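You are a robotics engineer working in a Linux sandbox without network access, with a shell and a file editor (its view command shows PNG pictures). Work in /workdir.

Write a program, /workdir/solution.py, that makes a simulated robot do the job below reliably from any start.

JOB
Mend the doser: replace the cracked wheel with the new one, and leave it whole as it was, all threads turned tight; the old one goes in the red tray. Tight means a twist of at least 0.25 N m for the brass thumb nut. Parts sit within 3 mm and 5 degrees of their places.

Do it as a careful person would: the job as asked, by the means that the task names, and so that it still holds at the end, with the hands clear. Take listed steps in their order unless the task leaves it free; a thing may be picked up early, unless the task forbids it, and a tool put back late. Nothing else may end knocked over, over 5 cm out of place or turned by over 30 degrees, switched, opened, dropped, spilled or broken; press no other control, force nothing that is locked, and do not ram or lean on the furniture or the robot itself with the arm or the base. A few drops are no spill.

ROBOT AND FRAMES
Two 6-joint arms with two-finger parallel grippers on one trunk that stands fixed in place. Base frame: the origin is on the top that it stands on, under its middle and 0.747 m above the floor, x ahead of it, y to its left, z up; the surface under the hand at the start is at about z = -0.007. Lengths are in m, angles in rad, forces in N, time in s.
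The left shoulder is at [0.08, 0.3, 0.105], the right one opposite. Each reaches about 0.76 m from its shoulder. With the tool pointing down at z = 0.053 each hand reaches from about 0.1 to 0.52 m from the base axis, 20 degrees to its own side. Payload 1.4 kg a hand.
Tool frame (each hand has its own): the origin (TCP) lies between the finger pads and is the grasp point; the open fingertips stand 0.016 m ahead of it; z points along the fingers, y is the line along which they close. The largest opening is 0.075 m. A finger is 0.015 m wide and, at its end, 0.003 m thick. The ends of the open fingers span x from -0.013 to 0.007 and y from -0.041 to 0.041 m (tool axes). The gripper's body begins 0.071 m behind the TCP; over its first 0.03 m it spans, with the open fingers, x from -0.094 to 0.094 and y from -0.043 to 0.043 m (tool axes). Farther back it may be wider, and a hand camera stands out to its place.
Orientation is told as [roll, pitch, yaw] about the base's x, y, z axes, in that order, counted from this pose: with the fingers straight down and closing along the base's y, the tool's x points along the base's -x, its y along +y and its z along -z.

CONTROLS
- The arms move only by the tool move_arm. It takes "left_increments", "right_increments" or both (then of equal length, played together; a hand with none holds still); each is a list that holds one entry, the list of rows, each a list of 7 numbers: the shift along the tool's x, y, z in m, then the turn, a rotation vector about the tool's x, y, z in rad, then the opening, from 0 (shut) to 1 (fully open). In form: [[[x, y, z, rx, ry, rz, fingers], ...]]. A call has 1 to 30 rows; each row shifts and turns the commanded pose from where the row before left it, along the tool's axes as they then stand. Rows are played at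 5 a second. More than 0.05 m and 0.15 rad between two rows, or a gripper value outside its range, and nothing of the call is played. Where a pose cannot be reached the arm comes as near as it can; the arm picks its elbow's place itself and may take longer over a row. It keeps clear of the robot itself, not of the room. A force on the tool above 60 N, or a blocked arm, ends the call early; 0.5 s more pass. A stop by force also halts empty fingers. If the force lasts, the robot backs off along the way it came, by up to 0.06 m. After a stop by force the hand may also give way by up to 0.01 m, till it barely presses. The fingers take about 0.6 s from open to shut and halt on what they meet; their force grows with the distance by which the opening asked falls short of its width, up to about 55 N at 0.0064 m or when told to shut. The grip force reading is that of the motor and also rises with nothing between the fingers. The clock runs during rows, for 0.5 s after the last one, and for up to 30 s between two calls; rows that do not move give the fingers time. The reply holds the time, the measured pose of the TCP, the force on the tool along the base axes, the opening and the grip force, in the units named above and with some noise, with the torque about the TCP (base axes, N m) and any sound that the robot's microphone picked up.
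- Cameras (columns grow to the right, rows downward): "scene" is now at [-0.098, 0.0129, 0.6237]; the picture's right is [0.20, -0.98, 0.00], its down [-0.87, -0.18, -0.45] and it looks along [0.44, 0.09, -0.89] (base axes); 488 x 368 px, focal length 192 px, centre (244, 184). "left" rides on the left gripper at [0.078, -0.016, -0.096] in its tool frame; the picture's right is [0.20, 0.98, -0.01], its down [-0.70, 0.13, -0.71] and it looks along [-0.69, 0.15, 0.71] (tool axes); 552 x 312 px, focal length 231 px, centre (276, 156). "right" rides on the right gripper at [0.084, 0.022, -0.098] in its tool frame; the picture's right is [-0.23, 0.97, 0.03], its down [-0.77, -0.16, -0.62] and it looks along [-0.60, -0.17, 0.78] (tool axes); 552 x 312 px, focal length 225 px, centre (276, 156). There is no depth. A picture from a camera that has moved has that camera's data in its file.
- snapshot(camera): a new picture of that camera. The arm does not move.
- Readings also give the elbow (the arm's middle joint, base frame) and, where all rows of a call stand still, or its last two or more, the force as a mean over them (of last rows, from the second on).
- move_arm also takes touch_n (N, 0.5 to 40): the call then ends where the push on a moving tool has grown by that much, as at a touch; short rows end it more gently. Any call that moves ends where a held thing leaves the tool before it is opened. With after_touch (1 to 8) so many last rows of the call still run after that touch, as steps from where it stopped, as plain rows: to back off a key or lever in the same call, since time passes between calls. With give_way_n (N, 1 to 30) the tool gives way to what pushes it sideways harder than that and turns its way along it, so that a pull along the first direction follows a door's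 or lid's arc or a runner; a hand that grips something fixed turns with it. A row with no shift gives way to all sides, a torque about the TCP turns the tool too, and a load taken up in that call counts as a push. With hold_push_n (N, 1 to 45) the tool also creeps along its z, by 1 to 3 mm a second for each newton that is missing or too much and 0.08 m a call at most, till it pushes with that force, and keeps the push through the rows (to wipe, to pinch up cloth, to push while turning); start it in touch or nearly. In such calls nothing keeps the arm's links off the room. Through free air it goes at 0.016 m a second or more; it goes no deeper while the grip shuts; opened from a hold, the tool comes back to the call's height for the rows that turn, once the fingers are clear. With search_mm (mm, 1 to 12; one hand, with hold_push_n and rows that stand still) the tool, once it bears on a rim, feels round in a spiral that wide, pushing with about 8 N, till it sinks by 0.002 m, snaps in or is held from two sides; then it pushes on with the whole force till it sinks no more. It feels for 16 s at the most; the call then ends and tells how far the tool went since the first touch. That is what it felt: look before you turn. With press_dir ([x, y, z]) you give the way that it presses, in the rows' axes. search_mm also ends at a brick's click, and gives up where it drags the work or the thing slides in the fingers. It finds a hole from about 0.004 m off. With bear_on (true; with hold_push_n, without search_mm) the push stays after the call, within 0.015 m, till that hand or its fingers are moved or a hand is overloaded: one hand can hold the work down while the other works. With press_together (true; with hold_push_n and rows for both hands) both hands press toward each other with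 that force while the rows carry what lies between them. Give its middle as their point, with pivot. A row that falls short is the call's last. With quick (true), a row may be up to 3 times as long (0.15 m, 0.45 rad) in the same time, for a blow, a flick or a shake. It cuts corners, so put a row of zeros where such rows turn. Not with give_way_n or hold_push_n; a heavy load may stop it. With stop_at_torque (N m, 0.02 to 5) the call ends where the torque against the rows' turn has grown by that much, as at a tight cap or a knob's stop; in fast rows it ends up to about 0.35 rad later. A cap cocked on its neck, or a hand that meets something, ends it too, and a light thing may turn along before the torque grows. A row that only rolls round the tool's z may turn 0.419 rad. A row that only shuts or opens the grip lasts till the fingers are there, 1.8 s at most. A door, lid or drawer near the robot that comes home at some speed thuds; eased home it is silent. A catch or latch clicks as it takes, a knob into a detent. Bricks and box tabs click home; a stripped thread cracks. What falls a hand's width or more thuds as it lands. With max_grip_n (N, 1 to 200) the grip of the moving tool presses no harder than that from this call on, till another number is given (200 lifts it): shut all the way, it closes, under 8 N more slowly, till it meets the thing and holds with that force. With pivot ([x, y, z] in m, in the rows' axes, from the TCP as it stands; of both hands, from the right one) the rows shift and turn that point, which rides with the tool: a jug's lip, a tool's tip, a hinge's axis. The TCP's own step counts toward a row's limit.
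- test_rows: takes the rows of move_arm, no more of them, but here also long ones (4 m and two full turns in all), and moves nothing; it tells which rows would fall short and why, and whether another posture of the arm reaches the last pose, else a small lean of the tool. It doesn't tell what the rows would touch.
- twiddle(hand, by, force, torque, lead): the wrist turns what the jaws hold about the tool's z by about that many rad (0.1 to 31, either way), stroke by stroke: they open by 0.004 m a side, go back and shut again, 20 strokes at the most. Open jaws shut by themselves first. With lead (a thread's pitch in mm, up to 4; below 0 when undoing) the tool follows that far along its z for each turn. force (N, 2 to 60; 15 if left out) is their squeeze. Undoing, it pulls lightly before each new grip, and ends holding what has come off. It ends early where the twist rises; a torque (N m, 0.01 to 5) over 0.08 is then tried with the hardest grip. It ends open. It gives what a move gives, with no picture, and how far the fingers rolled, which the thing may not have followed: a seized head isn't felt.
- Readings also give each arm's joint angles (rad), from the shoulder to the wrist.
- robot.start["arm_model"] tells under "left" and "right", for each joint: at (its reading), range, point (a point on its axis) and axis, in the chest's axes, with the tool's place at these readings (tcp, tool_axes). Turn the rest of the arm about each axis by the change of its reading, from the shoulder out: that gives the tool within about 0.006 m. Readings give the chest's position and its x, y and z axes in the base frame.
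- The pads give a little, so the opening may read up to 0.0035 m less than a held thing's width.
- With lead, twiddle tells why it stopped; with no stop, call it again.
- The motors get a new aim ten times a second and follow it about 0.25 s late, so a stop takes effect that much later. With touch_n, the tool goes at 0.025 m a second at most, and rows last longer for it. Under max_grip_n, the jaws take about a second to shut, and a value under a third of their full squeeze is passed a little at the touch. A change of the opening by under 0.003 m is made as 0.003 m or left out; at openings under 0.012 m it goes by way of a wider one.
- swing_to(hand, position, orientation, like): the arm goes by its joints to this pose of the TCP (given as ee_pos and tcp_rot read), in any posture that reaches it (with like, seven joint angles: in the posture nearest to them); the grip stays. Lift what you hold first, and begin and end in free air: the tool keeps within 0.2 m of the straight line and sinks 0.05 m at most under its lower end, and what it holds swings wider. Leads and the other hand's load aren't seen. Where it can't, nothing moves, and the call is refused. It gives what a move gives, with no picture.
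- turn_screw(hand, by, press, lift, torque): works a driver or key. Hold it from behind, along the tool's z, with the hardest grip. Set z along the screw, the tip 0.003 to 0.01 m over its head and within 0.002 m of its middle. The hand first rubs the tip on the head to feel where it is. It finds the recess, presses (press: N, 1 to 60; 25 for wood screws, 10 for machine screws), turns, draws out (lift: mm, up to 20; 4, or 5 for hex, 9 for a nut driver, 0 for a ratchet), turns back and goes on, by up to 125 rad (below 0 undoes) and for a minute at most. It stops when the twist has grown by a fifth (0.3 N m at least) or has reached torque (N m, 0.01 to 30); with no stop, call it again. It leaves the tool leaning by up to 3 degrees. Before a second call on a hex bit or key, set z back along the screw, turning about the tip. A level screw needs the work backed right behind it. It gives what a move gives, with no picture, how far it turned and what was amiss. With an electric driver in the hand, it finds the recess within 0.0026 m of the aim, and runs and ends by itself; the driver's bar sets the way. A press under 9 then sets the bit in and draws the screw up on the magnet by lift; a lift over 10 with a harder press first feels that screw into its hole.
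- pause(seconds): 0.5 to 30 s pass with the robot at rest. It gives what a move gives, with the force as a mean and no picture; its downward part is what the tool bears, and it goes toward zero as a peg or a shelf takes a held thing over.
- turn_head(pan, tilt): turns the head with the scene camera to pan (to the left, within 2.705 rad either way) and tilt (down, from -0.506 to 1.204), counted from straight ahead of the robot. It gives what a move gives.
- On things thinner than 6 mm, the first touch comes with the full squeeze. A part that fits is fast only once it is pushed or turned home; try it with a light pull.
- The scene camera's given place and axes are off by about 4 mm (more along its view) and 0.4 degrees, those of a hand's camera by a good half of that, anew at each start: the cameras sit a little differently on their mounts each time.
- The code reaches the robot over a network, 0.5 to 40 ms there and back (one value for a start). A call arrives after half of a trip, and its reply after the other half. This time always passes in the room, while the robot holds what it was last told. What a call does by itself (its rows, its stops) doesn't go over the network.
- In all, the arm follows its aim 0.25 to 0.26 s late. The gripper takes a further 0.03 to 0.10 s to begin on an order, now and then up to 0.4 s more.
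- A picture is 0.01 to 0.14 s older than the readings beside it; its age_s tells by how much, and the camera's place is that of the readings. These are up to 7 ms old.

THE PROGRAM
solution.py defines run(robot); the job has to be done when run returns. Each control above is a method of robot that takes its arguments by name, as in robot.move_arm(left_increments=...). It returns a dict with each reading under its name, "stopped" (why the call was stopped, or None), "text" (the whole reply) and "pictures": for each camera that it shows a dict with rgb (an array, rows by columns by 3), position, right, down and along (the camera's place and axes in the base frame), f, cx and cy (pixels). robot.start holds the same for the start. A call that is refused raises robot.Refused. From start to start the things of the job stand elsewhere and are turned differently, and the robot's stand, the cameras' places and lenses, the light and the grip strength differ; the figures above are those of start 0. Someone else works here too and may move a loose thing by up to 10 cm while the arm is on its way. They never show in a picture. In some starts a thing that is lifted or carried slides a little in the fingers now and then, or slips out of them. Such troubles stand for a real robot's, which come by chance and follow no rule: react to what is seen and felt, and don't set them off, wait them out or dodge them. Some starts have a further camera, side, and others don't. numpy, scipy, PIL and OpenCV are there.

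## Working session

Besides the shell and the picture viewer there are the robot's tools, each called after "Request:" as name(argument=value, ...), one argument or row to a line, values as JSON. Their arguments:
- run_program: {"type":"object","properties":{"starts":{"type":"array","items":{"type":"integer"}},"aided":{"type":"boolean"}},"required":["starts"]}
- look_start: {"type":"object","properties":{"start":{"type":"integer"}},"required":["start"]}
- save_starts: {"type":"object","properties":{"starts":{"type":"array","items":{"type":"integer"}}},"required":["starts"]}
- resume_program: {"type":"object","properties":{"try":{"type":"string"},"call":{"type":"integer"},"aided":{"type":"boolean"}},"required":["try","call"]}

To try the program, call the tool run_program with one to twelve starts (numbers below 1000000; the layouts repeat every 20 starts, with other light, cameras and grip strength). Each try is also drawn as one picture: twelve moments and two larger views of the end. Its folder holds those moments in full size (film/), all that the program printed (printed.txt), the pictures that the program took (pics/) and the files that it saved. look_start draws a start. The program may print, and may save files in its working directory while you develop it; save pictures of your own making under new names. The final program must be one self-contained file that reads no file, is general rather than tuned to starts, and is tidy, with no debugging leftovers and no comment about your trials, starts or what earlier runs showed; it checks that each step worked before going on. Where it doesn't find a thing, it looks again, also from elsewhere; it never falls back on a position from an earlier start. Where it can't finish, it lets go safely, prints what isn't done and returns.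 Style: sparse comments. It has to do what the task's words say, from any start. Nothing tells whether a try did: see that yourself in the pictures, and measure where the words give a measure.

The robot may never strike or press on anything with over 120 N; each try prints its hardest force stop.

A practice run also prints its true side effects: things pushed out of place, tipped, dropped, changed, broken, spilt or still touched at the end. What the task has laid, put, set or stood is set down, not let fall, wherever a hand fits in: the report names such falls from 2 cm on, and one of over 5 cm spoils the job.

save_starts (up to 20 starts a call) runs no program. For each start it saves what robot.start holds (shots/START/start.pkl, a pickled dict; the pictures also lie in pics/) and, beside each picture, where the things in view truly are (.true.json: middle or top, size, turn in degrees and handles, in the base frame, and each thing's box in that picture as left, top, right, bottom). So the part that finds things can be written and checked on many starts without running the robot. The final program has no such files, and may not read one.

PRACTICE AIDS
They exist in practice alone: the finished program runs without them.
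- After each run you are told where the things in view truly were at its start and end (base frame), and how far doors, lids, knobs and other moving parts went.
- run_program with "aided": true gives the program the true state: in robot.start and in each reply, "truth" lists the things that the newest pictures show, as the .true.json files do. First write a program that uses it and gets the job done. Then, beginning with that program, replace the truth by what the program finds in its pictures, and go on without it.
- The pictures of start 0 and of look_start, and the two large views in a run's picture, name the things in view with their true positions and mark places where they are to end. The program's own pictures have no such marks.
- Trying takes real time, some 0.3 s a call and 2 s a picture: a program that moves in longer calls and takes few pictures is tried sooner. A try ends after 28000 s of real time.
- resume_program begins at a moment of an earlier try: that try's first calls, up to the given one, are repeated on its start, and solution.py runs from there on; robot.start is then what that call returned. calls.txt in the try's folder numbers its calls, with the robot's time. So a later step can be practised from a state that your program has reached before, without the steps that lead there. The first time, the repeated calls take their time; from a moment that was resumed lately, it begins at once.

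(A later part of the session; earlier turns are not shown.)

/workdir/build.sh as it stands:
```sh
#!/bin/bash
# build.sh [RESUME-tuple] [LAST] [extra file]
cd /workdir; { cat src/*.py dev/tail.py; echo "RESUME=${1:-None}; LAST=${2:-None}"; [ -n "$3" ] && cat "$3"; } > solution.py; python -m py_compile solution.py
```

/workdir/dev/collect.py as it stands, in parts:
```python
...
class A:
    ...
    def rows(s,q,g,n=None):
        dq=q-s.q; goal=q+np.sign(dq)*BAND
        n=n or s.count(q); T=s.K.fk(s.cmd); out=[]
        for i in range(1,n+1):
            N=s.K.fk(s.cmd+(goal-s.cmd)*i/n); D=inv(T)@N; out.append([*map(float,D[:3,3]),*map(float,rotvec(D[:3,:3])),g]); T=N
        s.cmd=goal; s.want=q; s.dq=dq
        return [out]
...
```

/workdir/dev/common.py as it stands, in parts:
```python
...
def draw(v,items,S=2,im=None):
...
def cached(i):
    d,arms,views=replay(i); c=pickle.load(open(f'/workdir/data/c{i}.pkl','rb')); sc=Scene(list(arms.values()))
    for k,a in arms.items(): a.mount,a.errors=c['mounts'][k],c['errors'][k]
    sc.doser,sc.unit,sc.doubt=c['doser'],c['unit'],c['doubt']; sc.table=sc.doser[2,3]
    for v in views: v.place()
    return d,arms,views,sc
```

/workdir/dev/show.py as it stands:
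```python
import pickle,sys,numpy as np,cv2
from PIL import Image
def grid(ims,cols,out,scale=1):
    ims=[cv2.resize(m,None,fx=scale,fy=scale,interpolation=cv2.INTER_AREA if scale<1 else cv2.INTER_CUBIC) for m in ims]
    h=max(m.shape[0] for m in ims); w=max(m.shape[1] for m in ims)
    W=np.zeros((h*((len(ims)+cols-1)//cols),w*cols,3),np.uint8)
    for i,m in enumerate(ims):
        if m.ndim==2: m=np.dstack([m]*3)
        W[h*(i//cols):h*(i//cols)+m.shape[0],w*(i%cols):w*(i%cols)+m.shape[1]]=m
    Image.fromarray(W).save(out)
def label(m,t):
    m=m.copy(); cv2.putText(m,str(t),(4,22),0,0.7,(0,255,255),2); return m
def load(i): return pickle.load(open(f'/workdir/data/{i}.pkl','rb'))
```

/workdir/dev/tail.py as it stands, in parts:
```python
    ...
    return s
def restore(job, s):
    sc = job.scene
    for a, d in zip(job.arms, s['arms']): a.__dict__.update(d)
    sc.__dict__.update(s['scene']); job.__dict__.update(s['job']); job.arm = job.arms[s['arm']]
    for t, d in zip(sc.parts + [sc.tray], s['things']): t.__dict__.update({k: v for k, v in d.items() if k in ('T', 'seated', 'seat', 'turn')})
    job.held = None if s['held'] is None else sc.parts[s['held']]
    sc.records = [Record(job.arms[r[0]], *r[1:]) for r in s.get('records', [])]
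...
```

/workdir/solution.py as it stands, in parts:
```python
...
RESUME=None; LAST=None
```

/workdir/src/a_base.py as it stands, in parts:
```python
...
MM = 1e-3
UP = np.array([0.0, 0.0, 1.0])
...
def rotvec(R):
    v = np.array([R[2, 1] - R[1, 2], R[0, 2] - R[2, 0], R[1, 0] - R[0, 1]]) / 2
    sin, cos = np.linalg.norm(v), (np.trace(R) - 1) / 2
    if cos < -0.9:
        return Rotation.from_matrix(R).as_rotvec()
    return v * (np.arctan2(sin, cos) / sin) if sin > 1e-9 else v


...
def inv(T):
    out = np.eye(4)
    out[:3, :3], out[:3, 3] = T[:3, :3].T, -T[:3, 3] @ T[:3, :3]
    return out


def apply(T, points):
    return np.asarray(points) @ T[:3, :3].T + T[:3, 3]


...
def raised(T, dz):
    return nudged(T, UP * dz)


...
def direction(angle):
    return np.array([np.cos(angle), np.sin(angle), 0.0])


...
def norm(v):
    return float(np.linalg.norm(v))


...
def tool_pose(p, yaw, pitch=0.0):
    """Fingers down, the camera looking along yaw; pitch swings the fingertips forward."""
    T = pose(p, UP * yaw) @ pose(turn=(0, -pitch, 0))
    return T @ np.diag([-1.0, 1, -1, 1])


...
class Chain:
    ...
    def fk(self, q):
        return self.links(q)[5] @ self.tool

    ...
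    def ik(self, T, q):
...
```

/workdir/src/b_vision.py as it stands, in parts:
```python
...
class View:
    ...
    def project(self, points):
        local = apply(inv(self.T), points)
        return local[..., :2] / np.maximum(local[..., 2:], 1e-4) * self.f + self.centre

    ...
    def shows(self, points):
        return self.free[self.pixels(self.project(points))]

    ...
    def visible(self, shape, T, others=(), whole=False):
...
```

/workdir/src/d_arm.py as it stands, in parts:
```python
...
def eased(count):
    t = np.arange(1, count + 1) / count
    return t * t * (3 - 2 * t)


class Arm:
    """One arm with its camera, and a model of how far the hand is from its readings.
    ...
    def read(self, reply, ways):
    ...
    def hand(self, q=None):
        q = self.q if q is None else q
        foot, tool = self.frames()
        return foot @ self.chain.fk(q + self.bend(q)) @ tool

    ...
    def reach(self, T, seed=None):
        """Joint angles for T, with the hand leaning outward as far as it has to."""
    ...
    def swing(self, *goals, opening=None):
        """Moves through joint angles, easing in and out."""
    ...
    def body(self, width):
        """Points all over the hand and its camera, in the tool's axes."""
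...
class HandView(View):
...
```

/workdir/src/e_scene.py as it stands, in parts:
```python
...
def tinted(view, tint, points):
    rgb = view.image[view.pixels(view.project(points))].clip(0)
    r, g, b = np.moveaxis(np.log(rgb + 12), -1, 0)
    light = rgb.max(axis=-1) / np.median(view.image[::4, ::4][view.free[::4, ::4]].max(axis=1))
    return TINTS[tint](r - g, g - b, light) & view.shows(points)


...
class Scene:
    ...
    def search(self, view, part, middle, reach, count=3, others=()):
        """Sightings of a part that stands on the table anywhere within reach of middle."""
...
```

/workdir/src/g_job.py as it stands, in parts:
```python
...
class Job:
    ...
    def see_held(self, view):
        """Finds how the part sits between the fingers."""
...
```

Request:
run_program(
  starts=[0,1,2,3,5,6,7,8],
  aided=true,
)

```text
start 0: the program ran to its end; ended at 633 s after 451 calls; force stops 0; side effects: the hand isn't clear of doser knob; picture: runs/019_start0/film.png
truly, at the start (base frame, m): new wheel middle [0.154, -0.008, 0.009], turned 24.0 degrees; doser cover middle [0.304, 0.076, 0.088], turned -134.0 degrees; brass thumb nut middle [0.357, 0.131, 0.074], turned -134.0 degrees; brass thumb nut middle [0.25, 0.021, 0.074], turned -134.0 degrees; black doser knob middle [0.304, 0.076, 0.094], turned -134.0 degrees; cracked wheel middle [0.304, 0.076, 0.065], turned -134.0 degrees; red tray top [0.477, 0.322, -0.003], turned -132.0 degrees; red tray middle [0.477, 0.322, 0.006], turned -132.0 degrees; leaflet middle [0.599, -0.124, 0.13], turned -137.0 degrees
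truly, at the end (base frame, m): new wheel middle [0.303, 0.076, 0.065], turned 46.0 degrees; doser cover middle [0.304, 0.076, 0.088], turned -134.0 degrees; brass thumb nut middle [0.357, 0.131, 0.074], turned -86.0 degrees; brass thumb nut middle [0.25, 0.021, 0.074], turned -96.0 degrees; black doser knob middle [0.304, 0.076, 0.094], turned -135.0 degrees; cracked wheel middle [0.478, 0.323, 0.013], turned -82.0 degrees; red tray top [0.477, 0.322, -0.003], turned -132.0 degrees; red tray middle [0.477, 0.322, 0.006], turned -132.0 degrees; leaflet middle [0.599, -0.124, 0.13], turned -137.0 degrees; sealed noodle cup middle [0.002, -0.764, 0.302], turned -132.0 degrees
all steps done
calls 451 pics 50 clock 632.9 real 702

start 1: the program ran to its end; ended at 324 s after 226 calls; force stops 0; side effects: doser cover is still touched; picture: runs/019_start1/film.png
truly, at the start (base frame, m): new wheel middle [0.37, -0.314, 0.01], turned 57.0 degrees; red tray top [0.255, 0.205, -0.002], turned -92.0 degrees; leaflet middle [0.609, 0.066, 0.134], turned -69.0 degrees
truly, at the end (base frame, m): doser cover middle [0.255, -0.477, 0.031], turned 90.0 degrees; red tray top [0.255, 0.205, -0.002], turned -92.0 degrees; red tray middle [0.255, 0.205, 0.007], turned -92.0 degrees
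ended: Failed('the cover is not to be seen in the hand')
calls 226 pics 26 clock 323.9 real 358

start 2: the program ran to its end; ended at 682 s after 510 calls; force stops 0; side effects: the hand isn't clear of doser knob; picture: runs/019_start2/film.png
truly, at the start (base frame, m): new wheel middle [0.177, 0.238, 0.012], turned -133.0 degrees; doser cover middle [0.348, 0.234, 0.091], turned -129.0 degrees; brass thumb nut middle [0.396, 0.293, 0.076], turned -129.0 degrees; brass thumb nut middle [0.299, 0.175, 0.076], turned -129.0 degrees; black doser knob middle [0.347, 0.234, 0.097], turned -129.0 degrees; cracked wheel middle [0.347, 0.234, 0.068], turned -129.0 degrees; red tray top [0.482, 0.469, 0.0], turned -133.0 degrees; red tray middle [0.482, 0.469, 0.008], turned -133.0 degrees; leaflet middle [0.651, 0.121, 0.135], turned -146.0 degrees
truly, at the end (base frame, m): new wheel middle [0.347, 0.234, 0.068], turned -70.0 degrees; doser cover middle [0.348, 0.234, 0.091], turned -129.0 degrees; brass thumb nut middle [0.396, 0.293, 0.076], turned -6.0 degrees; brass thumb nut middle [0.299, 0.175, 0.076], turned -38.0 degrees; black doser knob middle [0.348, 0.234, 0.098], turned -129.0 degrees; cracked wheel middle [0.484, 0.469, 0.016], turned -142.0 degrees; red tray middle [0.482, 0.469, 0.008], turned -133.0 degrees; leaflet middle [0.651, 0.121, 0.135], turned -146.0 degrees
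all steps done
calls 510 pics 58 clock 681.8 real 768

start 3: the program ran to its end; ended at 330 s after 220 calls; force stops 0; side effects: doser cover is still touched; picture: runs/019_start3/film.png
truly, at the start (base frame, m): new wheel middle [0.148, 0.011, 0.008], turned 130.0 degrees; doser cover middle [0.199, 0.229, 0.087], turned -97.0 degrees; black doser knob middle [0.198, 0.229, 0.094], turned -97.0 degrees; cracked wheel middle [0.198, 0.229, 0.064], turned -97.0 degrees; red tray top [0.232, 0.502, -0.005], turned -96.0 degrees; leaflet middle [0.481, 0.301, 0.131], turned -111.0 degrees; red tray middle [0.232, 0.502, 0.003], turned -96.0 degrees; sealed noodle cup middle [0.471, -0.622, 0.301], turned -95.0 degrees
truly, at the end (base frame, m): new wheel middle [0.148, 0.011, 0.008], turned 130.0 degrees; doser cover middle [0.316, -0.009, 0.028], turned -167.0 degrees; black doser knob middle [0.062, 0.561, 0.003], turned 149.0 degrees; cracked wheel middle [0.198, 0.229, 0.064], turned -97.0 degrees; red tray top [0.232, 0.502, -0.005], turned -96.0 degrees; sealed noodle cup middle [0.471, -0.622, 0.301], turned -95.0 degrees; leaflet middle [0.504, 0.275, 0.131], turned -100.0 degrees; sealed noodle cup middle [0.451, -0.788, 0.301], turned -95.0 degrees; soup sachet middle [0.27, -0.887, 0.084], turned -87.0 degrees
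ended: Failed('the cover is not to be seen in the hand')
calls 220 pics 26 clock 330.1 real 372

start 5: the program ran to its end; ended at 516 s after 379 calls; force stops 0; side effects: doser nut is still touched; picture: runs/019_start5/film.png
truly, at the start (base frame, m): new wheel middle [0.353, -0.131, 0.014], turned 57.0 degrees; doser cover middle [0.31, -0.322, 0.091], turned 142.0 degrees; brass thumb nut middle [0.37, -0.369, 0.077], turned 142.0 degrees; brass thumb nut middle [0.251, -0.275, 0.077], turned 142.0 degrees; black doser knob middle [0.31, -0.322, 0.097], turned 142.0 degrees; cracked wheel middle [0.31, -0.322, 0.069], turned 142.0 degrees; red tray middle [0.569, -0.465, 0.01], turned 137.0 degrees; leaflet middle [0.209, -0.623, 0.127], turned 137.0 degrees
truly, at the end (base frame, m): new wheel middle [0.31, -0.322, 0.069], turned 81.0 degrees; doser cover middle [0.311, -0.322, 0.091], turned 142.0 degrees; brass thumb nut middle [0.37, -0.369, 0.077], turned -173.0 degrees; brass thumb nut middle [0.256, -0.278, 0.108], turned -173.0 degrees; black doser knob middle [0.256, -0.172, 0.009], turned 130.0 degrees; cracked wheel middle [0.573, -0.469, 0.018], turned -94.0 degrees; red tray top [0.569, -0.465, 0.002], turned 137.0 degrees; leaflet middle [0.209, -0.623, 0.127], turned 137.0 degrees; red tray middle [0.569, -0.465, 0.01], turned 137.0 degrees
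ended: Failed('the right thumb nut has not taken the thread')
calls 379 pics 49 clock 515.5 real 598

start 6: the program ran to its end; ended at 643 s after 471 calls; force stops 0; side effects: none; picture: runs/019_start6/film.png
truly, at the start (base frame, m): new wheel middle [0.106, -0.11, 0.01], turned -8.0 degrees; doser cover middle [0.378, 0.149, 0.091], turned -136.0 degrees; brass thumb nut middle [0.434, 0.205, 0.076], turned -136.0 degrees; brass thumb nut middle [0.322, 0.095, 0.076], turned -136.0 degrees; black doser knob middle [0.378, 0.15, 0.097], turned -136.0 degrees; cracked wheel middle [0.378, 0.15, 0.067], turned -136.0 degrees; red tray top [0.545, 0.34, -0.002], turned -130.0 degrees; red tray middle [0.545, 0.34, 0.006], turned -130.0 degrees; leaflet middle [0.528, -0.153, 0.127], turned -129.0 degrees
truly, at the end (base frame, m): new wheel middle [0.378, 0.15, 0.067], turned 45.0 degrees; doser cover middle [0.379, 0.15, 0.091], turned -136.0 degrees; brass thumb nut middle [0.434, 0.205, 0.076], turned -78.0 degrees; brass thumb nut middle [0.322, 0.095, 0.076], turned -78.0 degrees; black doser knob middle [0.166, 0.122, 0.006], turned -57.0 degrees; cracked wheel middle [0.548, 0.34, 0.014], turned -80.0 degrees; red tray top [0.545, 0.34, -0.002], turned -130.0 degrees; sealed noodle cup middle [0.057, -0.683, 0.304], turned -133.0 degrees; red tray middle [0.545, 0.34, 0.006], turned -130.0 degrees; leaflet middle [0.528, -0.153, 0.127], turned -129.0 degrees; sealed noodle cup middle [-0.063, -0.801, 0.304], turned -134.0 degrees
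all steps done
calls 471 pics 56 clock 643.5 real 684

start 7: the program ran to its end; ended at 560 s after 411 calls; force stops 0; side effects: doser nut is still touched; picture: runs/019_start7/film.png
truly, at the start (base frame, m): doser cover middle [0.308, 0.166, 0.09], turned -137.0 degrees; brass thumb nut middle [0.364, 0.219, 0.075], turned -137.0 degrees; cracked wheel middle [0.307, 0.166, 0.066], turned -137.0 degrees; red tray top [0.474, 0.396, -0.002], turned -147.0 degrees; red tray middle [0.474, 0.396, 0.006], turned -147.0 degrees; leaflet middle [0.597, 0.036, 0.118], turned -134.0 degrees
truly, at the end (base frame, m): new wheel middle [0.308, 0.166, 0.066], turned -137.0 degrees; doser cover middle [0.308, 0.166, 0.09], turned -137.0 degrees; brass thumb nut middle [0.251, 0.111, 0.101], turned -28.0 degrees; black doser knob middle [0.327, 0.328, 0.006], turned -90.0 degrees; cracked wheel middle [0.475, 0.397, 0.014], turned -77.0 degrees; red tray top [0.474, 0.396, -0.002], turned -147.0 degrees; sealed noodle cup middle [-0.037, -0.658, 0.306], turned -135.0 degrees; leaflet middle [0.597, 0.036, 0.118], turned -134.0 degrees; red tray middle [0.474, 0.396, 0.006], turned -147.0 degrees
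ended: Failed('the right thumb nut has not taken the thread')
calls 411 pics 51 clock 559.7 real 606

start 8: the program ran to its end; ended at 550 s after 404 calls; force stops 0; side effects: the hand isn't clear of doser nut; picture: runs/019_start8/film.png
truly, at the start (base frame, m): new wheel middle [0.154, -0.039, 0.009], turned -30.0 degrees; doser cover middle [0.368, 0.219, 0.085], turned -139.0 degrees; brass thumb nut middle [0.424, 0.268, 0.071], turned -139.0 degrees; brass thumb nut middle [0.311, 0.171, 0.071], turned -139.0 degrees; black doser knob middle [0.368, 0.22, 0.091], turned -139.0 degrees; cracked wheel middle [0.368, 0.22, 0.063], turned -139.0 degrees; red tray middle [0.543, 0.44, 0.006], turned -140.0 degrees; leaflet middle [0.637, -0.025, 0.126], turned -141.0 degrees
truly, at the end (base frame, m): new wheel middle [0.368, 0.22, 0.063], turned -19.0 degrees; doser cover middle [0.368, 0.219, 0.085], turned -139.0 degrees; brass thumb nut middle [0.186, 0.072, 0.001], turned 177.0 degrees; black doser knob middle [0.23, 0.106, 0.005], turned -150.0 degrees; leaflet middle [0.637, -0.025, 0.126], turned -141.0 degrees
ended: Failed('the fingers missed the right thumb nut')
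calls 404 pics 44 clock 550.4 real 606
```

```bash
cd /workdir; for s in 1 3; do echo == $s; tail -7 runs/019_start$s/log.txt | cut -c1-140; done; for s in 5 7 8; do echo == $s; grep -v settle runs/019_start$s/log.txt | tail -11| cut -c1-140; done; echo == 6; grep -v settle runs/019_start6/log.txt | sed -n '/step 9/,$p' | cut -c1-140 | head -30; grep -h 'left the tool' runs/019*/log.txt | cut -c1-80
```

```text
== 1
  [221 315s] settle [ 0.1 0.6 0.8 -1.9 2.3 0.8]
  [222 317s] closed 36.5 [ 0.2 -0.3 -0.7 2.5 -2.8 -0.8]
  [223 319s] lift [ 0. -0.4 -3.3 -8.1 6.6 -2.3]
  [224 319s] held 0.62/161/0.8 [ 0.6 -0.1 0.2 -2.6 -3.1 -4.6]
  [226 324s] held 0.45/160/0.4 [-0.3 0.1 -0.1 4.5 1.9 -4.6]
  [226 324s] held 0.44/160/0.3 [-0.3 0.1 -0.1 4.7 2.2 -4.8]
  [226 324s] EXC Traceback (most recent call last): File "solution.py", line 1424, in run step(part) ~~~~^^^^^^ File "solution.py", line 134
== 3
  [215 322s] settle [ 0.2 0.5 0.2 -0.6 0.2 3.3]
  [216 324s] closed 38.3 [-0.3 -0.4 -0.4 0.8 0.4 -2.3]
  [217 326s] lift [ 1.6 -1.1 -0. -0.5 -4. -2. ]
  [218 326s] held 0.54/143/0.5 [-0.3 0.2 0.2 1.8 3.3 -3.4]
  [220 330s] held 0.41/143/2.6 [ -1.8 0.4 0.4 -2.3 -13.7 40.6]
  [220 330s] held 0.44/143/1.8 [ -1.7 0.4 0.5 -4.8 -20.5 47.2]
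  [220 330s] EXC Traceback (most recent call last): File "solution.py", line 1424, in run step(part) ~~~~^^^^^^ File "solution.py", line 134
== 5
  [373 508s] held 0.81/33/0.3 [-0.1 0.2 0.1 -0.9 0. 0. ]
  [373 508s] doser 0.71/192/1.2 [-0.3 -0.1 -0.2 3.1 4.5 1.2]
  [373 508s] over [ 1.7 1.7 0.9 3.9 -4.3 0.6]
  [375 508s] held 0.84/33/0.3 [-0.1 0.2 0.1 -2.5 -0.5 0. ]
  [375 508s] doser 0.72/194/1.1 [-0.1 0.3 -0.3 2.1 4.6 2.6]
  [375 508s] over [ 0.2 0.6 0.1 2.3 -1.8 2.2]
  [376 510s] lower [ -3.5 -1.7 12.8 1.4 -10.4 11.1] F[-0.2 -1.8 5.3] T[ 5. 11. -2.] w23.1
  [377 512s] lower [ -3.4 -2.1 12.5 1.9 -13.9 -1. ] F[-2.6 0. 13.9] T[6. 6. 2.] w23.1
  [378 514s] turned [ 0.4 -1. -1. ] 16.9 F[ 4.3 -0.4 2.4] T[1. 7. 9.] w23.1
  [379 516s] pulled [ 5. -2.6 15.3] F[-0.4 1.3 -3. ] T[ 1. -5. -3.] w23.1
  [379 516s] EXC Traceback (most recent call last): File "solution.py", line 1424, in run step(part) ~~~~^^^^^^ File "solution.py", line 131
== 7
  [404 551s] held 0.83/33/0.3 [-0.1 -0.1 0.1 -2.9 2. 0. ]
  [404 551s] doser 0.69/272/1.1 [ 0.5 -1. 0.3 -2.5 0.6 0.7]
  [404 551s] over [ 0.3 -1. 0.5 -1.6 -2.9 0.3]
  [407 552s] held 0.86/33/0.2 [-0.1 -0.1 0.1 -1.5 1.3 -0. ]
  [407 552s] doser 0.68/283/0.9 [ 0.1 -0.8 0.2 -2.4 0.8 0.8]
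  [407 552s] over [-0.7 0.1 -0. -3.1 2.7 -0.6]
  [408 554s] lower [ 1.7 -1.7 13.4 -10.7 -4. 1.9] F[-0.2 -1.4 4.9] T[11. 6. 9.] w24.0
  [409 556s] lower [ 0.8 -2.4 13.4 -14.6 -9.6 -0.8] F[2.4 0.2 8. ] T[16. 12. -7.] w24.0
  [410 559s] turned [ 0.3 -0.1 -1.7] 17.8 F[ 4.5 -5.2 2.3] T[8. 3. 5.] w24.0
  [411 560s] pulled [ 0.7 -1.6 10.9] F[ 2.6 -1.8 -1.6] T[-4. -4. -2.] w24.0
  [411 560s] EXC Traceback (most recent call last): File "solution.py", line 1424, in run step(part) ~~~~^^^^^^ File "solution.py", line 131
== 8
  [381 525s] closed 22.8 [ 0.3 -0.2 -0.3 -0.9 -0.4 1714.8]
  [382 527s] TEXT ['stopped in row 6 (left hand): the torque grew by the amount asked; the commanded pose is now the measured one']
  [382 527s] turned [ 1.6 1.1 -0.2] 0.0 F[ 0.6 -0.7 0.2] T[ 17. 12. -43.] w22.4
  [389 534s] closed 22.4 [ 0.6 -0.4 1.1 -3.1 -0. 1719.7]
  [391 535s] twist 360.0 [-0. -0.2 -0.2] F[-5. -0.4 0.2] T[-1. 22. 36.] w22.4
  [393 537s] twist 520.0 [-0.5 0.3 -0.4] F[-4.3 -1.3 0.4] T[ 5. 39. 52.] w22.4
  [395 539s] twist 500.0 [-0.4 0. -0.4] F[-3.9 0.6 0. ] T[ 7. 29. 50.] w22.8
  [397 541s] === step 8 screw_on right thumb nut band [ 5.6 13.4 12.1 8.6 11.9 13.9] trim [ -2.8 8.4 -16.6 5.1 5.3 -34.5]
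  [399 545s] lying 0.94/63/0.2 [ 0.3 0.3 -0.1 0.2 0.1 0.2]
  [404 550s] closed 0.0 [ 10. -17.9 5.9 -28.2 -15.6 -3.6]
  [404 550s] EXC Traceback (most recent call last): File "solution.py", line 1424, in run step(part) ~~~~^^^^^^ File "solution.py", line 130
== 6
  [437 611s] === step 9 put_on knob band [ 6.7 14.8 16.7 7.2 5.3 7.1] trim [ -5.9 -1.5 2.9 4.6 3.2 -36.1]
  [439 614s] lying 0.77/80/1.2 [-3.1 2.3 -0.5 0.5 -0.1 0.1]
  [444 620s] closed 30.4 [-0.1 -0. 0.5 0.1 -0.5 4. ]
  [446 621s] held 0.73/40/1.4 [ 1. -1.4 -0. 5.2 3.7 -0.1]
  [448 624s] held 0.74/40/1.4 [ 1.3 -1.1 -0.1 4.6 5.2 -0. ]
  [448 624s] doser 0.69/482/0.9 [ 0.2 0.4 0.6 -0.3 -1.4 -0.6]
  [448 624s] over [ 4.1 -2.8 -4.3 -4.5 -3.3 -1.9]
  [453 627s] held 0.76/40/1.4 [ 1.3 -1.1 -0.1 4.3 5.2 -0.1]
  [453 627s] doser 0.70/478/1.5 [ 1.6 -0.2 0.6 -1.9 -2.8 -0.6]
  [453 627s] over [ 0.3 -0.6 -0.6 -0.7 0.2 -1.3]
  [457 629s] held 0.75/40/1.4 [ 1.3 -1.1 -0. 4.6 5.3 -0.1]
  [457 629s] doser 0.71/475/1.2 [ 0.4 -0.5 0.7 -2.1 -0.9 -2.2]
  [457 629s] over [-1. -0. -0.6 1.5 5.5 -1.2]
  [462 632s] held 0.75/40/1.4 [ 1.2 -1.1 -0. 4.9 5.8 -0.1]
  [462 632s] doser 0.70/479/2.1 [ 1.3 -0.7 1.3 -2.7 -1.7 1.5]
  [462 632s] over [ 1.5 -1. 0.5 -0.5 -4. 2.2]
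  [466 635s] held 0.76/40/1.4 [ 1.3 -1.1 -0.1 4.5 4.8 -0. ]
  [466 635s] doser 0.71/472/1.2 [ 1.2 -0.1 0.3 -1.8 -2.1 1.1]
  [466 635s] over [ 0.3 0.4 -0.8 2.8 -1.7 -0.3]
  [467 637s] lower [-3. 1. 14.7 -3.1 1.4 -1. ] F[ 3.5 -2.6 4.3] T[ 1. -1. -3.] w30.4
  [468 638s] lower [-2.7 0.9 14.4 -7.2 -8.6 1.1] F[ 2.9 -0.7 9.5] T[-4. 3. -5.] w30.4
  [469 641s] pushed [ -3.4 1.3 13.3 -23.3 -42.6 0.9] F[ 0. -0.2 19.9] T[-18. -18. -2.] w30.4
```

```bash
cd /workdir && for s in 0 2 5 6 7 8; do echo == $s; grep -E 'twist|step [78]|TEXT' runs/019_start$s/log.txt | awk '/twist/{printf "%d ",$4} /step/{printf "\n"} /TEXT/{printf "<%s %s %s> ",$4,$5,$7}'; echo; done;  grep -v settle runs/019_start2/log.txt | sed -n '/step 9/,$p' | cut -c1-140 | tail -6; grep -v settle runs/019_start0/log.txt | tail -5 | cut -c1-140
```

```text
== 0
<['heard: pop'] > 
<['stopped in 10> 240 260 320 420 450 560 
<['stopped in 9> 330 710 580 <['heard: snap'] > 
== 2
<['heard: pop'] > 
<['stopped in 6> 380 490 520 
<['stopped in 6> 400 560 650 
== 5
<['heard: pop'] > 
<['stopped in 9> 350 430 410 390 320 200 310 450 450 

== 6
<['heard: pop'] > 
<['stopped in 7> 370 470 550 
<['stopped in 8> 260 380 510 590 
== 7
<['heard: pop'] > 
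<['stopped in 10> 390 410 540 540 

== 8
<['heard: pop'] > 
<['stopped in 10> 80 60 10 80 30 60 80 60 80 60 80 50 <['stopped in 6> 360 520 500 

  [504 673s] doser 0.71/408/0.7 [-0.2 0.2 0.2 -1.2 1.6 -1.6]
  [504 673s] over [-0.6 -0. 0.8 -2.6 -3.4 0.7]
  [505 674s] lower [-0.1 -0.4 9.1 -1.5 1.5 -1.5] F[ 2.8 -1.6 0.7] T[0. 2. 5.] w29.6
  [506 676s] lower [ 0.3 -0.1 2.4 0.6 -1.6 2.5] F[ 2.4 -1.9 2.4] T[ 3. 9. -4.] w29.6
  [507 677s] lower [ 0.6 -0.6 1.2 -1. -5.1 0.9] F[ 3.4 -0.7 8.4] T[ -3. -11. 4.] w29.6
  [508 679s] pushed [ 0.4 -0.5 -1. -5.4 -24.8 10.7] F[ 3.4 -3.2 17.2] T[ 4. 17. 12.] w29.6
  [446 625s] over [ 0.2 0.5 -0.7 2. -0.6 -4.2]
  [447 627s] lower [-0.3 0.1 9.3 -1.4 1.5 -1.6] F[ 4. -4.2 0.2] T[0. 9. 0.] w29.5
  [448 628s] lower [ 0.5 -0.2 -0.4 0.1 0. 1.2] F[ 0.2 -1. 6.1] T[-6. 0. -3.] w29.5
  [449 630s] TEXT ['heard: snap']
  [449 630s] pushed [ 0.2 -0.3 -2.5 -10.1 -9.6 0.6] F[ 5.2 -4.3 18.4] T[37. 14. -3.] w29.5
```

View /workdir/runs/019_start3/film.png

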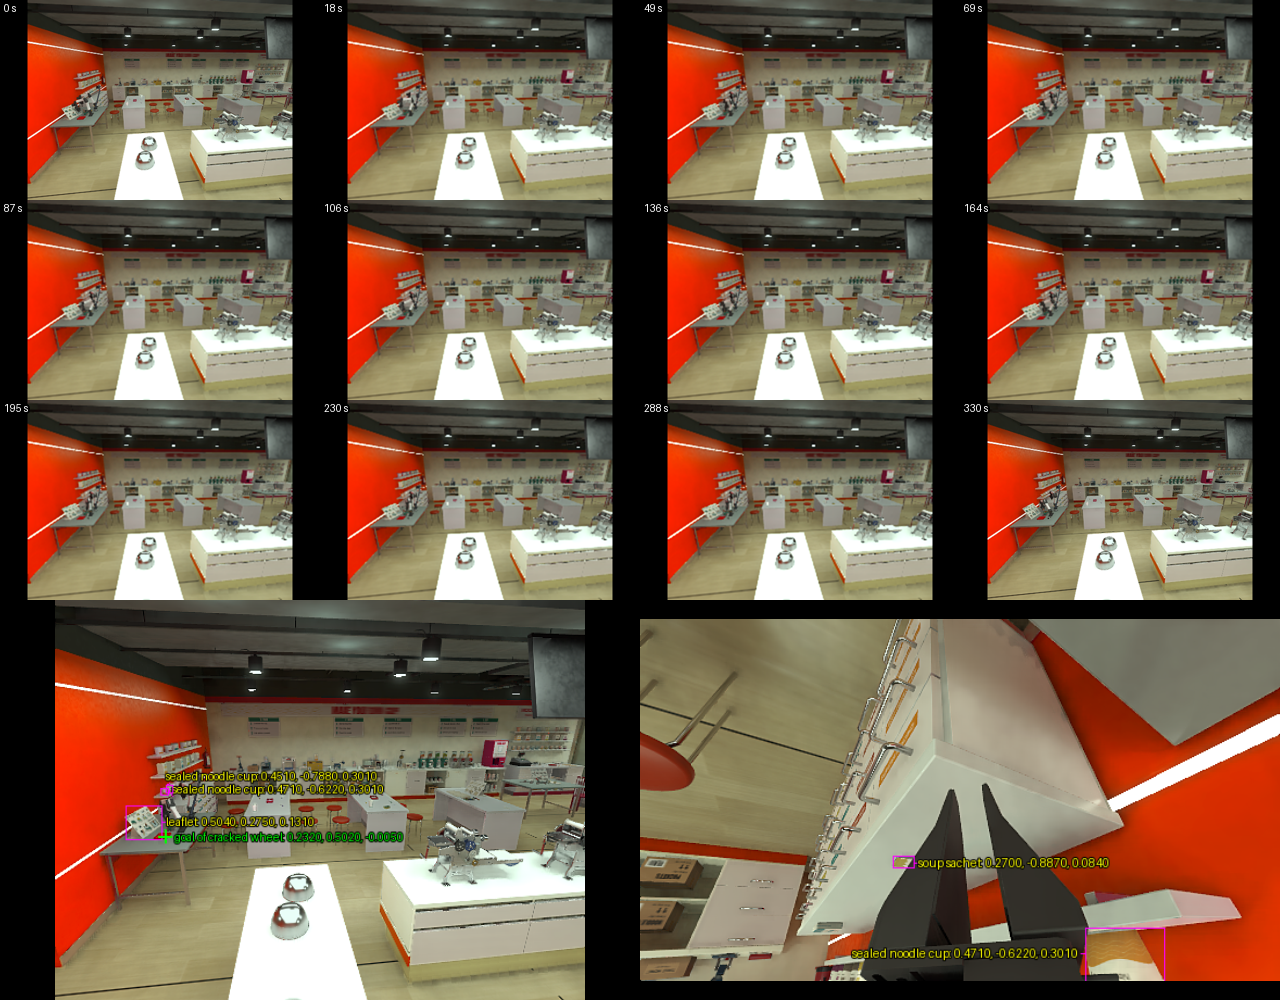

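```bash
cd /workdir && cat > dev/moved.py <<'EOF'
import pickle,sys,numpy as np
for run in sys.argv[1:]:
    V=pickle.load(open(run+'/views.pkl','rb')); last={}; out=[]
    for v in V:
        for t in v['truth']:
            n=t['name']
            if n in('leaflet','red tray','new wheel','black doser knob'):
                if n in last and t['centre'][2]<0.2 and (n=='leaflet' or max(t['centre'][2],last[n][1]['centre'][2])<0.018) and np.linalg.norm(np.subtract(t['centre'],last[n][1]['centre'])[:2])>0.004: out.append('%s %d-%d %dmm %ddeg'%(n,last[n][0],v['call'],1e3*np.linalg.norm(np.subtract(t['centre'],last[n][1]['centre'])),t['yaw']-last[n][1]['yaw']))
                last[n]=(v['call'],t)
    print(run,out)
EOF
python dev/moved.py runs/019* runs/017*; grep '===' runs/019_start3/log.txt | cut -c1-50
```

```text
runs/019_start0 []
runs/019_start1 []
runs/019_start2 []
runs/019_start3 ['leaflet 218-220 34mm 11deg']
runs/019_start5 []
runs/019_start6 []
runs/019_start7 []
runs/019_start8 []
runs/017_start4 []
  [31 44s] === step 0 take_off knob band [6.5 3.7 
  [44 65s] === step 1 take_off left thumb nut band
  [125 188s] === step 2 take_off right thumb nut b
  [209 314s] === step 3 take_off cover band [2.6 7
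```

```bash
cd /workdir
cat > dev/x2.py <<'EOF'
def run(robot):
    rng=np.random.default_rng(1); log=[]
    for side in ('left','right'):
        a=Arm(robot,side); sg=np.sign(a.chain.base[1]); a.swing(a.reach(raised(a.hand(),0.06)))
        a.swing(a.reach(tool_pose(a.chain.base*[1,1,0]+0.28*direction(0.6*sg)+UP*0.15,0.6*sg,0.15))); q0=a.q.copy(); cmd=a.command.copy()
        motors=lambda: a.chain.ik(a.told,a.q)
        for k in range(130):
            d=rng.choice([0,2,4,8,16,32],6)*MM*np.where(abs(a.q-q0)>0.03,-np.sign(a.q-q0),rng.choice([-1,1],6)); n=(1,1,4)[k%3]
            m0=motors(); T=a.chain.fk(cmd); rows=[]
            for s in eased(n):
                cmd=m0+d*s+np.sign(d)*a.BAND+a.trim; D=inv(T)@a.chain.fk(cmd); T=T@D; rows.append([*map(float,D[:3,3]),*map(float,rotvec(D[:3,:3])),1.0])
            a.read(robot.move_arm(**{side+'_increments':[rows]}),np.sign(d)); log.append((side,n,d,m0,cmd,motors()))
    pickle.dump(log,open('log.pkl','wb'))
EOF
./build.sh None None dev/x2.py
```

```text
(no output)
```

Request:
run_program(
  starts=[1,6,7],
  aided=true,
)

```text
start 1: the program ran to its end; ended at 250 s after 264 calls; force stops 0; side effects: none; picture: runs/020_start1/film.png
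truly, at the start (base frame, m): new wheel middle [0.37, -0.314, 0.01], turned 57.0 degrees; red tray top [0.255, 0.205, -0.002], turned -92.0 degrees; leaflet middle [0.609, 0.066, 0.134], turned -69.0 degrees
truly, at the end (base frame, m): new wheel middle [0.37, -0.314, 0.01], turned 57.0 degrees; red tray top [0.255, 0.205, -0.002], turned -92.0 degrees

start 6: the program ran to its end; ended at 246 s after 264 calls; force stops 0; side effects: none; picture: runs/020_start6/film.png
truly, at the start (base frame, m): new wheel middle [0.106, -0.11, 0.01], turned -8.0 degrees; doser cover middle [0.378, 0.149, 0.091], turned -136.0 degrees; brass thumb nut middle [0.434, 0.205, 0.076], turned -136.0 degrees; brass thumb nut middle [0.322, 0.095, 0.076], turned -136.0 degrees; black doser knob middle [0.378, 0.15, 0.097], turned -136.0 degrees; cracked wheel middle [0.378, 0.15, 0.067], turned -136.0 degrees; red tray top [0.545, 0.34, -0.002], turned -130.0 degrees; red tray middle [0.545, 0.34, 0.006], turned -130.0 degrees; leaflet middle [0.528, -0.153, 0.127], turned -129.0 degrees
truly, at the end (base frame, m): new wheel middle [0.106, -0.11, 0.01], turned -8.0 degrees; doser cover middle [0.378, 0.149, 0.091], turned -136.0 degrees; brass thumb nut middle [0.434, 0.205, 0.076], turned -136.0 degrees; brass thumb nut middle [0.322, 0.095, 0.076], turned -136.0 degrees; black doser knob middle [0.378, 0.15, 0.097], turned -136.0 degrees; cracked wheel middle [0.378, 0.15, 0.067], turned -136.0 degrees; red tray top [0.545, 0.34, -0.002], turned -130.0 degrees; red tray middle [0.545, 0.34, 0.006], turned -130.0 degrees; leaflet middle [0.528, -0.153, 0.127], turned -129.0 degrees

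start 7: the program crashed; ended at 126 s after 134 calls; force stops 0; side effects: none; picture: runs/020_start7/film.png
truly, at the start (base frame, m): doser cover middle [0.308, 0.166, 0.09], turned -137.0 degrees; brass thumb nut middle [0.364, 0.219, 0.075], turned -137.0 degrees; cracked wheel middle [0.307, 0.166, 0.066], turned -137.0 degrees; red tray top [0.474, 0.396, -0.002], turned -147.0 degrees; red tray middle [0.474, 0.396, 0.006], turned -147.0 degrees; leaflet middle [0.597, 0.036, 0.118], turned -134.0 degrees
truly, at the end (base frame, m): doser cover middle [0.308, 0.166, 0.09], turned -137.0 degrees; brass thumb nut middle [0.364, 0.219, 0.075], turned -137.0 degrees; cracked wheel middle [0.307, 0.166, 0.066], turned -137.0 degrees; red tray top [0.474, 0.396, -0.002], turned -147.0 degrees; red tray middle [0.474, 0.396, 0.006], turned -147.0 degrees; leaflet middle [0.597, 0.036, 0.118], turned -134.0 degrees
Traceback (most recent call last):
  File "solution.py", line 1436, in run
    a.swing(a.reach(tool_pose(a.chain.base*[1,1,0]+0.28*direction(0.6*sg)+UP*0.15,0.6*sg,0.15))); q0=a.q.copy(); cmd=a.command.copy()
    ~~~~~~~^^^^^^^^^^^^^^^^^^^^^^^^^^^^^^^^^^^^^^^^^^^^^^^^^^^^^^^^^^^^^^^^^^^^^^^^^^^^^^^^^^^^^
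  File "solution.py", line 580, in swing
    self.play(np.array([np.interp(times, ends, angles) for angles in knots.T]).T, opening)
    ~~~~~~~~~^^^^^^^^^^^^^^^^^^^^^^^^^^^^^^^^^^^^^^^^^^^^^^^^^^^^^^^^^^^^^^^^^^^^^^^^^^^^^
  File "solution.py", line 566, in play
    raise Failed(f"the {self.side} arm was stopped: {self.stopped}")
<run_path>.Failed: the right arm was stopped: stopped in row 5 (right hand): the arm was blocked; the commanded pose is now the measured one
```

```bash
cd /workdir && cat > dev/an3.py <<'EOF'
import pickle,glob,numpy as np
np.set_printoptions(precision=1,suppress=True,linewidth=200)
R={}
for f in sorted(glob.glob('runs/020*/log.pkl')):
    L=pickle.load(open(f,'rb'))
    for side in('left','right'):
        n,d,m0,c,m=[np.array([e[i] for e in L if e[0]==side]) for i in range(1,6)]; lag=(c-m)*1e3; d=np.round(d*1e3); B=[];O=[]
        for j in range(6):
            p,q=lag[d[:,j]>=16,j].mean(),lag[d[:,j]<=-16,j].mean(); B.append((p-q)/2); O.append((p+q)/2)
            for k in range(len(d)):
                s=np.sign(d[k,j]); ask=s*((c[k,j]-m0[k,j])*1e3-O[-1])-B[-1]
                R.setdefault(j,[]).append((n[k],abs(d[k,j]),ask,(s or 1)*(m[k,j]-m0[k,j])*1e3))
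        print(f[5:15],side,'band',np.array(B),'off',np.array(O))
for j in range(6):
    r=np.array(R[j]); print('j%d'%(j+1),'still sd %.1f'%r[r[:,1]==0,3].std())
    for n in(1,4):
        print('   n',n,end=' ')
        for lo,hi in((-3,1),(1,3),(3,5),(5,8),(8,13),(13,24),(24,50)):
            e=r[(r[:,0]==n)&(r[:,1]>0)&(r[:,2]>=lo)&(r[:,2]<hi)]; x=e[:,3]-e[:,2]; print('| %d-%d: %4.1f±%.1f'%(lo,hi,x.mean(),x.std()) if len(x) else '| -',end=' ')
        print()
EOF
python dev/an3.py
```

```text
020_start1 left band [ 4.8 10.7  8.5  7.7  6.1  6.8] off [-0.4 -3.9  3.7 -2.2 -0.3  0. ]
020_start1 right band [ 4.4 11.   9.4  6.8  7.6  8.3] off [ 1.7 -2.9 -0.1 -2.8 -0.4  1.9]
020_start6 left band [ 5.3 11.1  8.4  9.   7.7  6. ] off [ 0.3 -2.5  0.2 -0.8 -0.5 -1.1]
020_start6 right band [ 4.2 10.4 11.1  8.7  8.6  7.8] off [ 1.9 -1.   0.5 -2.2  0.3  1.5]
j1 still sd 2.2
   n 1 | - | - | 3-5:  0.8±1.5 | 5-8:  0.6±2.0 | 8-13: -0.5±2.5 | 13-24: -0.5±2.3 | 24-50:  0.4±2.4 
   n 4 | - | - | 3-5:  1.3±2.0 | 5-8:  1.2±1.7 | 8-13:  0.5±2.1 | 13-24:  0.4±2.2 | 24-50: -0.5±2.1 
j2 still sd 1.3
   n 1 | -3-1:  2.0±2.2 | 1-3:  1.0±2.4 | 3-5:  0.6±2.7 | 5-8:  1.3±3.0 | 8-13: -0.7±3.4 | 13-24: -0.9±3.4 | 24-50:  0.6±3.2 
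   n 4 | -3-1:  3.1±1.5 | 1-3:  1.5±2.9 | 3-5:  3.2±2.4 | 5-8:  2.7±2.6 | 8-13:  0.7±3.8 | 13-24:  0.5±3.1 | 24-50:  0.4±3.1 
j3 still sd 2.1
   n 1 | -3-1:  3.1±2.7 | - | 3-5:  0.6±3.3 | 5-8:  0.7±4.6 | 8-13:  0.4±4.3 | 13-24: -0.8±4.3 | 24-50:  0.2±4.7 
   n 4 | -3-1:  2.5±2.5 | - | 3-5:  2.3±3.0 | 5-8:  2.0±4.0 | 8-13:  1.2±3.4 | 13-24:  2.0±3.2 | 24-50:  0.6±4.3 
j4 still sd 1.9
   n 1 | -3-1:  3.4±2.8 | 1-3:  2.5±2.7 | 3-5:  2.3±3.2 | 5-8:  2.7±2.9 | 8-13:  1.2±3.5 | 13-24:  0.6±3.0 | 24-50: -0.0±2.9 
   n 4 | -3-1:  3.0±2.2 | 1-3:  2.9±2.3 | 3-5:  2.1±3.2 | 5-8:  1.8±3.0 | 8-13:  0.6±2.3 | 13-24:  0.2±2.5 | 24-50: -1.1±2.7 
j5 still sd 1.8
   n 1 | -3-1:  4.2±2.0 | 1-3:  2.9±2.8 | 3-5:  1.7±2.2 | 5-8:  1.5±2.0 | 8-13:  1.5±2.2 | 13-24:  0.4±2.1 | 24-50:  0.7±2.3 
   n 4 | -3-1:  3.8±0.0 | 1-3:  1.9±1.9 | 3-5:  1.8±1.9 | 5-8:  0.5±2.5 | 8-13: -0.2±2.4 | 13-24:  0.1±2.9 | 24-50: -2.0±2.3 
j6 still sd 1.4
   n 1 | -3-1:  3.1±2.0 | 1-3:  3.0±2.3 | 3-5:  2.7±2.5 | 5-8:  0.7±2.9 | 8-13:  0.8±3.7 | 13-24:  0.1±2.9 | 24-50:  0.6±3.0 
   n 4 | -3-1:  3.9±2.8 | 1-3:  2.9±2.3 | 3-5:  2.7±2.1 | 5-8:  1.4±2.3 | 8-13:  1.2±2.0 | 13-24:  0.4±2.8 | 24-50: -1.5±2.7 
```

```bash
cd /workdir/dev && export OMP_NUM_THREADS=1 OPENBLAS_NUM_THREADS=1; cat >> common.py <<'EOF'
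def runviews(run):
    """yields (entry, job, view) with the job's state as it was at each picture"""
    import re
    run=glob.glob('/workdir/runs/'+run)[0]; i=int(re.search(r'start(\d+)',run)[1])%20; d=load(i)
    class R: start=d['start']; Refused=Exception
    job=Job(R); src=open('/workdir/dev/tail.py').read(); exec(src[src.index('def restore'):src.index('def run(')],globals())
    for e in pickle.load(open(run+'/views.pkl','rb')):
        restore(job,e['state']); a=job.arms[e['side']=='right']
        yield e,job,HandView(dict(rgb=cv2.imdecode(e['png'],1),f=e['f'],cx=e['c'][0],cy=e['c'][1]),a)
def crop(v,items,at,S=3,w=300,h=260):
    im=draw(v,items,S=S); c=v.project(at)*S
    x,y=int(np.clip(c[0]-w/2,0,im.shape[1]-w)),int(np.clip(c[1]-h/2,0,im.shape[0]-h)); return im[y:y+h,x:x+w]
def note(*a): pass
EOF
cat > t10.py <<'EOF'
from common import *
for i in range(20):
    d,arms,views,sc=cached(i); Di=inv(sc.doser); xs=np.arange(0.2,0.7,0.005); P=apply(sc.doser,np.stack(np.meshgrid(xs,np.arange(-0.6,0.6,0.01),[0],indexing='ij'),-1)[:,:,0])
    red=sum(tinted(v,'red',P).astype(int) for v in views).sum(1)/sum(v.shows(P).astype(int) for v in views).sum(1); wall=xs[np.argmax(red>0.25)]
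    print(i,'wall X %.2f'%wall,*['%s base %.2f start r %.2f ext %.2f survey %.2f |'%(s[0],apply(Di,a.chain.base)[0],d['start'][s+'_ee_pos'][0]-0.06,apply(Di@a.first_view.hand,a.body(.075))[:,0].max(),max(apply(Di@v.hand,a.body(.02))[:,0].max() for v in views if v.arm is a and v.tag=='survey')) for s,a in arms.items()])
ims=[]
for run in('019_start0','019_start2','019_start6','019_start7'):
    seen=set()
    for e,job,v in runviews(run):
        sc=job.scene
        if job.held is not None and job.held in (sc.knob,sc.nuts[0],sc.cover) and (job.held.name,v.hand[2,3]>0.08) not in seen:
            seen.add((job.held.name,v.hand[2,3]>0.08)); T=job.see_held(v); ims.append(crop(v,[(v.visible(job.held.shape*sc.unit,T)[0],(0,255,0))],apply(T,[0,0,0.01]),S=1 if job.held is sc.cover else 3))
grid(ims,6,'/workdir/pics/a.png')
for e,job,v in runviews('017_start4'): print([(e['call'],t['centre'][:2]) for t in e['truth'] if 'knob' in t['name']],end='')
EOF
python t10.py
```

```text
0 wall X 0.20 l base -0.33 start r 0.34 ext 0.02 survey -0.09 | r base 0.09 start r 0.24 ext 0.37 survey 0.32 |
1 wall X 0.49 l base -0.21 start r 0.34 ext 0.22 survey 0.07 | r base -0.28 start r 0.34 ext 0.16 survey 0.00 |
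2 wall X 0.20 l base -0.26 start r 0.34 ext 0.11 survey -0.02 | r base 0.11 start r 0.32 ext 0.42 survey 0.35 |
3 wall X 0.20 l base -0.14 start r 0.25 ext 0.20 survey 0.14 | r base -0.08 start r 0.34 ext 0.36 survey 0.21 |
4 wall X 0.49 l base -0.27 start r 0.34 ext 0.09 survey -0.03 | r base 0.13 start r 0.33 ext 0.43 survey 0.37 |
5 wall X 0.20 l base -0.32 start r 0.34 ext -0.43 survey -0.31 | r base 0.14 start r 0.34 ext 0.01 survey 0.17 |
6 wall X 0.50 l base -0.33 start r 0.34 ext 0.01 survey -0.10 | r base 0.10 start r 0.24 ext 0.36 survey 0.33 |
7 wall X 0.49 l base -0.26 start r 0.34 ext 0.07 survey -0.03 | r base 0.17 start r 0.33 ext 0.44 survey 0.40 |
8 wall X 0.50 l base -0.26 start r 0.34 ext 0.06 survey -0.02 | r base 0.20 start r 0.24 ext 0.45 survey 0.42 |
9 wall X 0.50 l base -0.23 start r 0.34 ext 0.21 survey 0.05 | r base -0.26 start r 0.34 ext 0.17 survey 0.02 |
10 wall X 0.20 l base -0.24 start r 0.34 ext 0.20 survey 0.05 | r base -0.26 start r 0.34 ext 0.17 survey 0.02 |
11 wall X 0.50 l base -0.22 start r 0.33 ext 0.21 survey 0.05 | r base -0.27 start r 0.34 ext 0.16 survey 0.01 |
12 wall X 0.49 l base -0.31 start r 0.34 ext 0.01 survey -0.09 | r base 0.15 start r 0.34 ext 0.46 survey 0.37 |
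13 wall X 0.50 l base -0.28 start r 0.34 ext 0.05 survey -0.06 | r base 0.17 start r 0.33 ext 0.43 survey 0.40 |
14 wall X 0.50 l base -0.29 start r 0.34 ext 0.04 survey -0.06 | r base 0.16 start r 0.24 ext 0.42 survey 0.38 |
15 wall X 0.50 l base -0.31 start r 0.34 ext 0.03 survey -0.08 | r base 0.13 start r 0.25 ext 0.39 survey 0.36 |
16 wall X 0.50 l base -0.28 start r 0.34 ext 0.09 survey -0.04 | r base 0.09 start r 0.34 ext 0.46 survey 0.33 |
17 wall X 0.50 l base -0.19 start r 0.34 ext 0.25 survey 0.10 | r base -0.24 start r 0.34 ext 0.20 survey 0.04 |
18 wall X 0.50 l base -0.18 start r 0.34 ext 0.25 survey 0.10 | r base -0.26 start r 0.34 ext 0.18 survey 0.02 |
19 wall X 0.50 l base -0.24 start r 0.34 ext 0.20 survey 0.04 | r base -0.30 start r 0.34 ext 0.14 survey -0.02 |
[(4, [0.327, 0.321])][(8, [0.327, 0.321])][(10, [0.327, 0.321])][(15, [0.327, 0.321])][(20, [0.327, 0.321])][(22, [0.327, 0.321])][(27, [0.327, 0.321])][(31, [0.327, 0.321])][(33, [0.327, 0.321])][(38, [0.327, 0.321])][(40, [0.327, 0.321])][(51, [0.327, 0.321])][(56, [0.327, 0.321])][(58, [0.327, 0.321])][(63, [0.327, 0.321])][(70, [0.327, 0.321])][(75, [0.327, 0.321])][(77, [0.327, 0.321])][(82, [0.327, 0.321])][(84, [0.327, 0.321])][(89, [0.327, 0.321])][(92, [0.327, 0.321])]
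```

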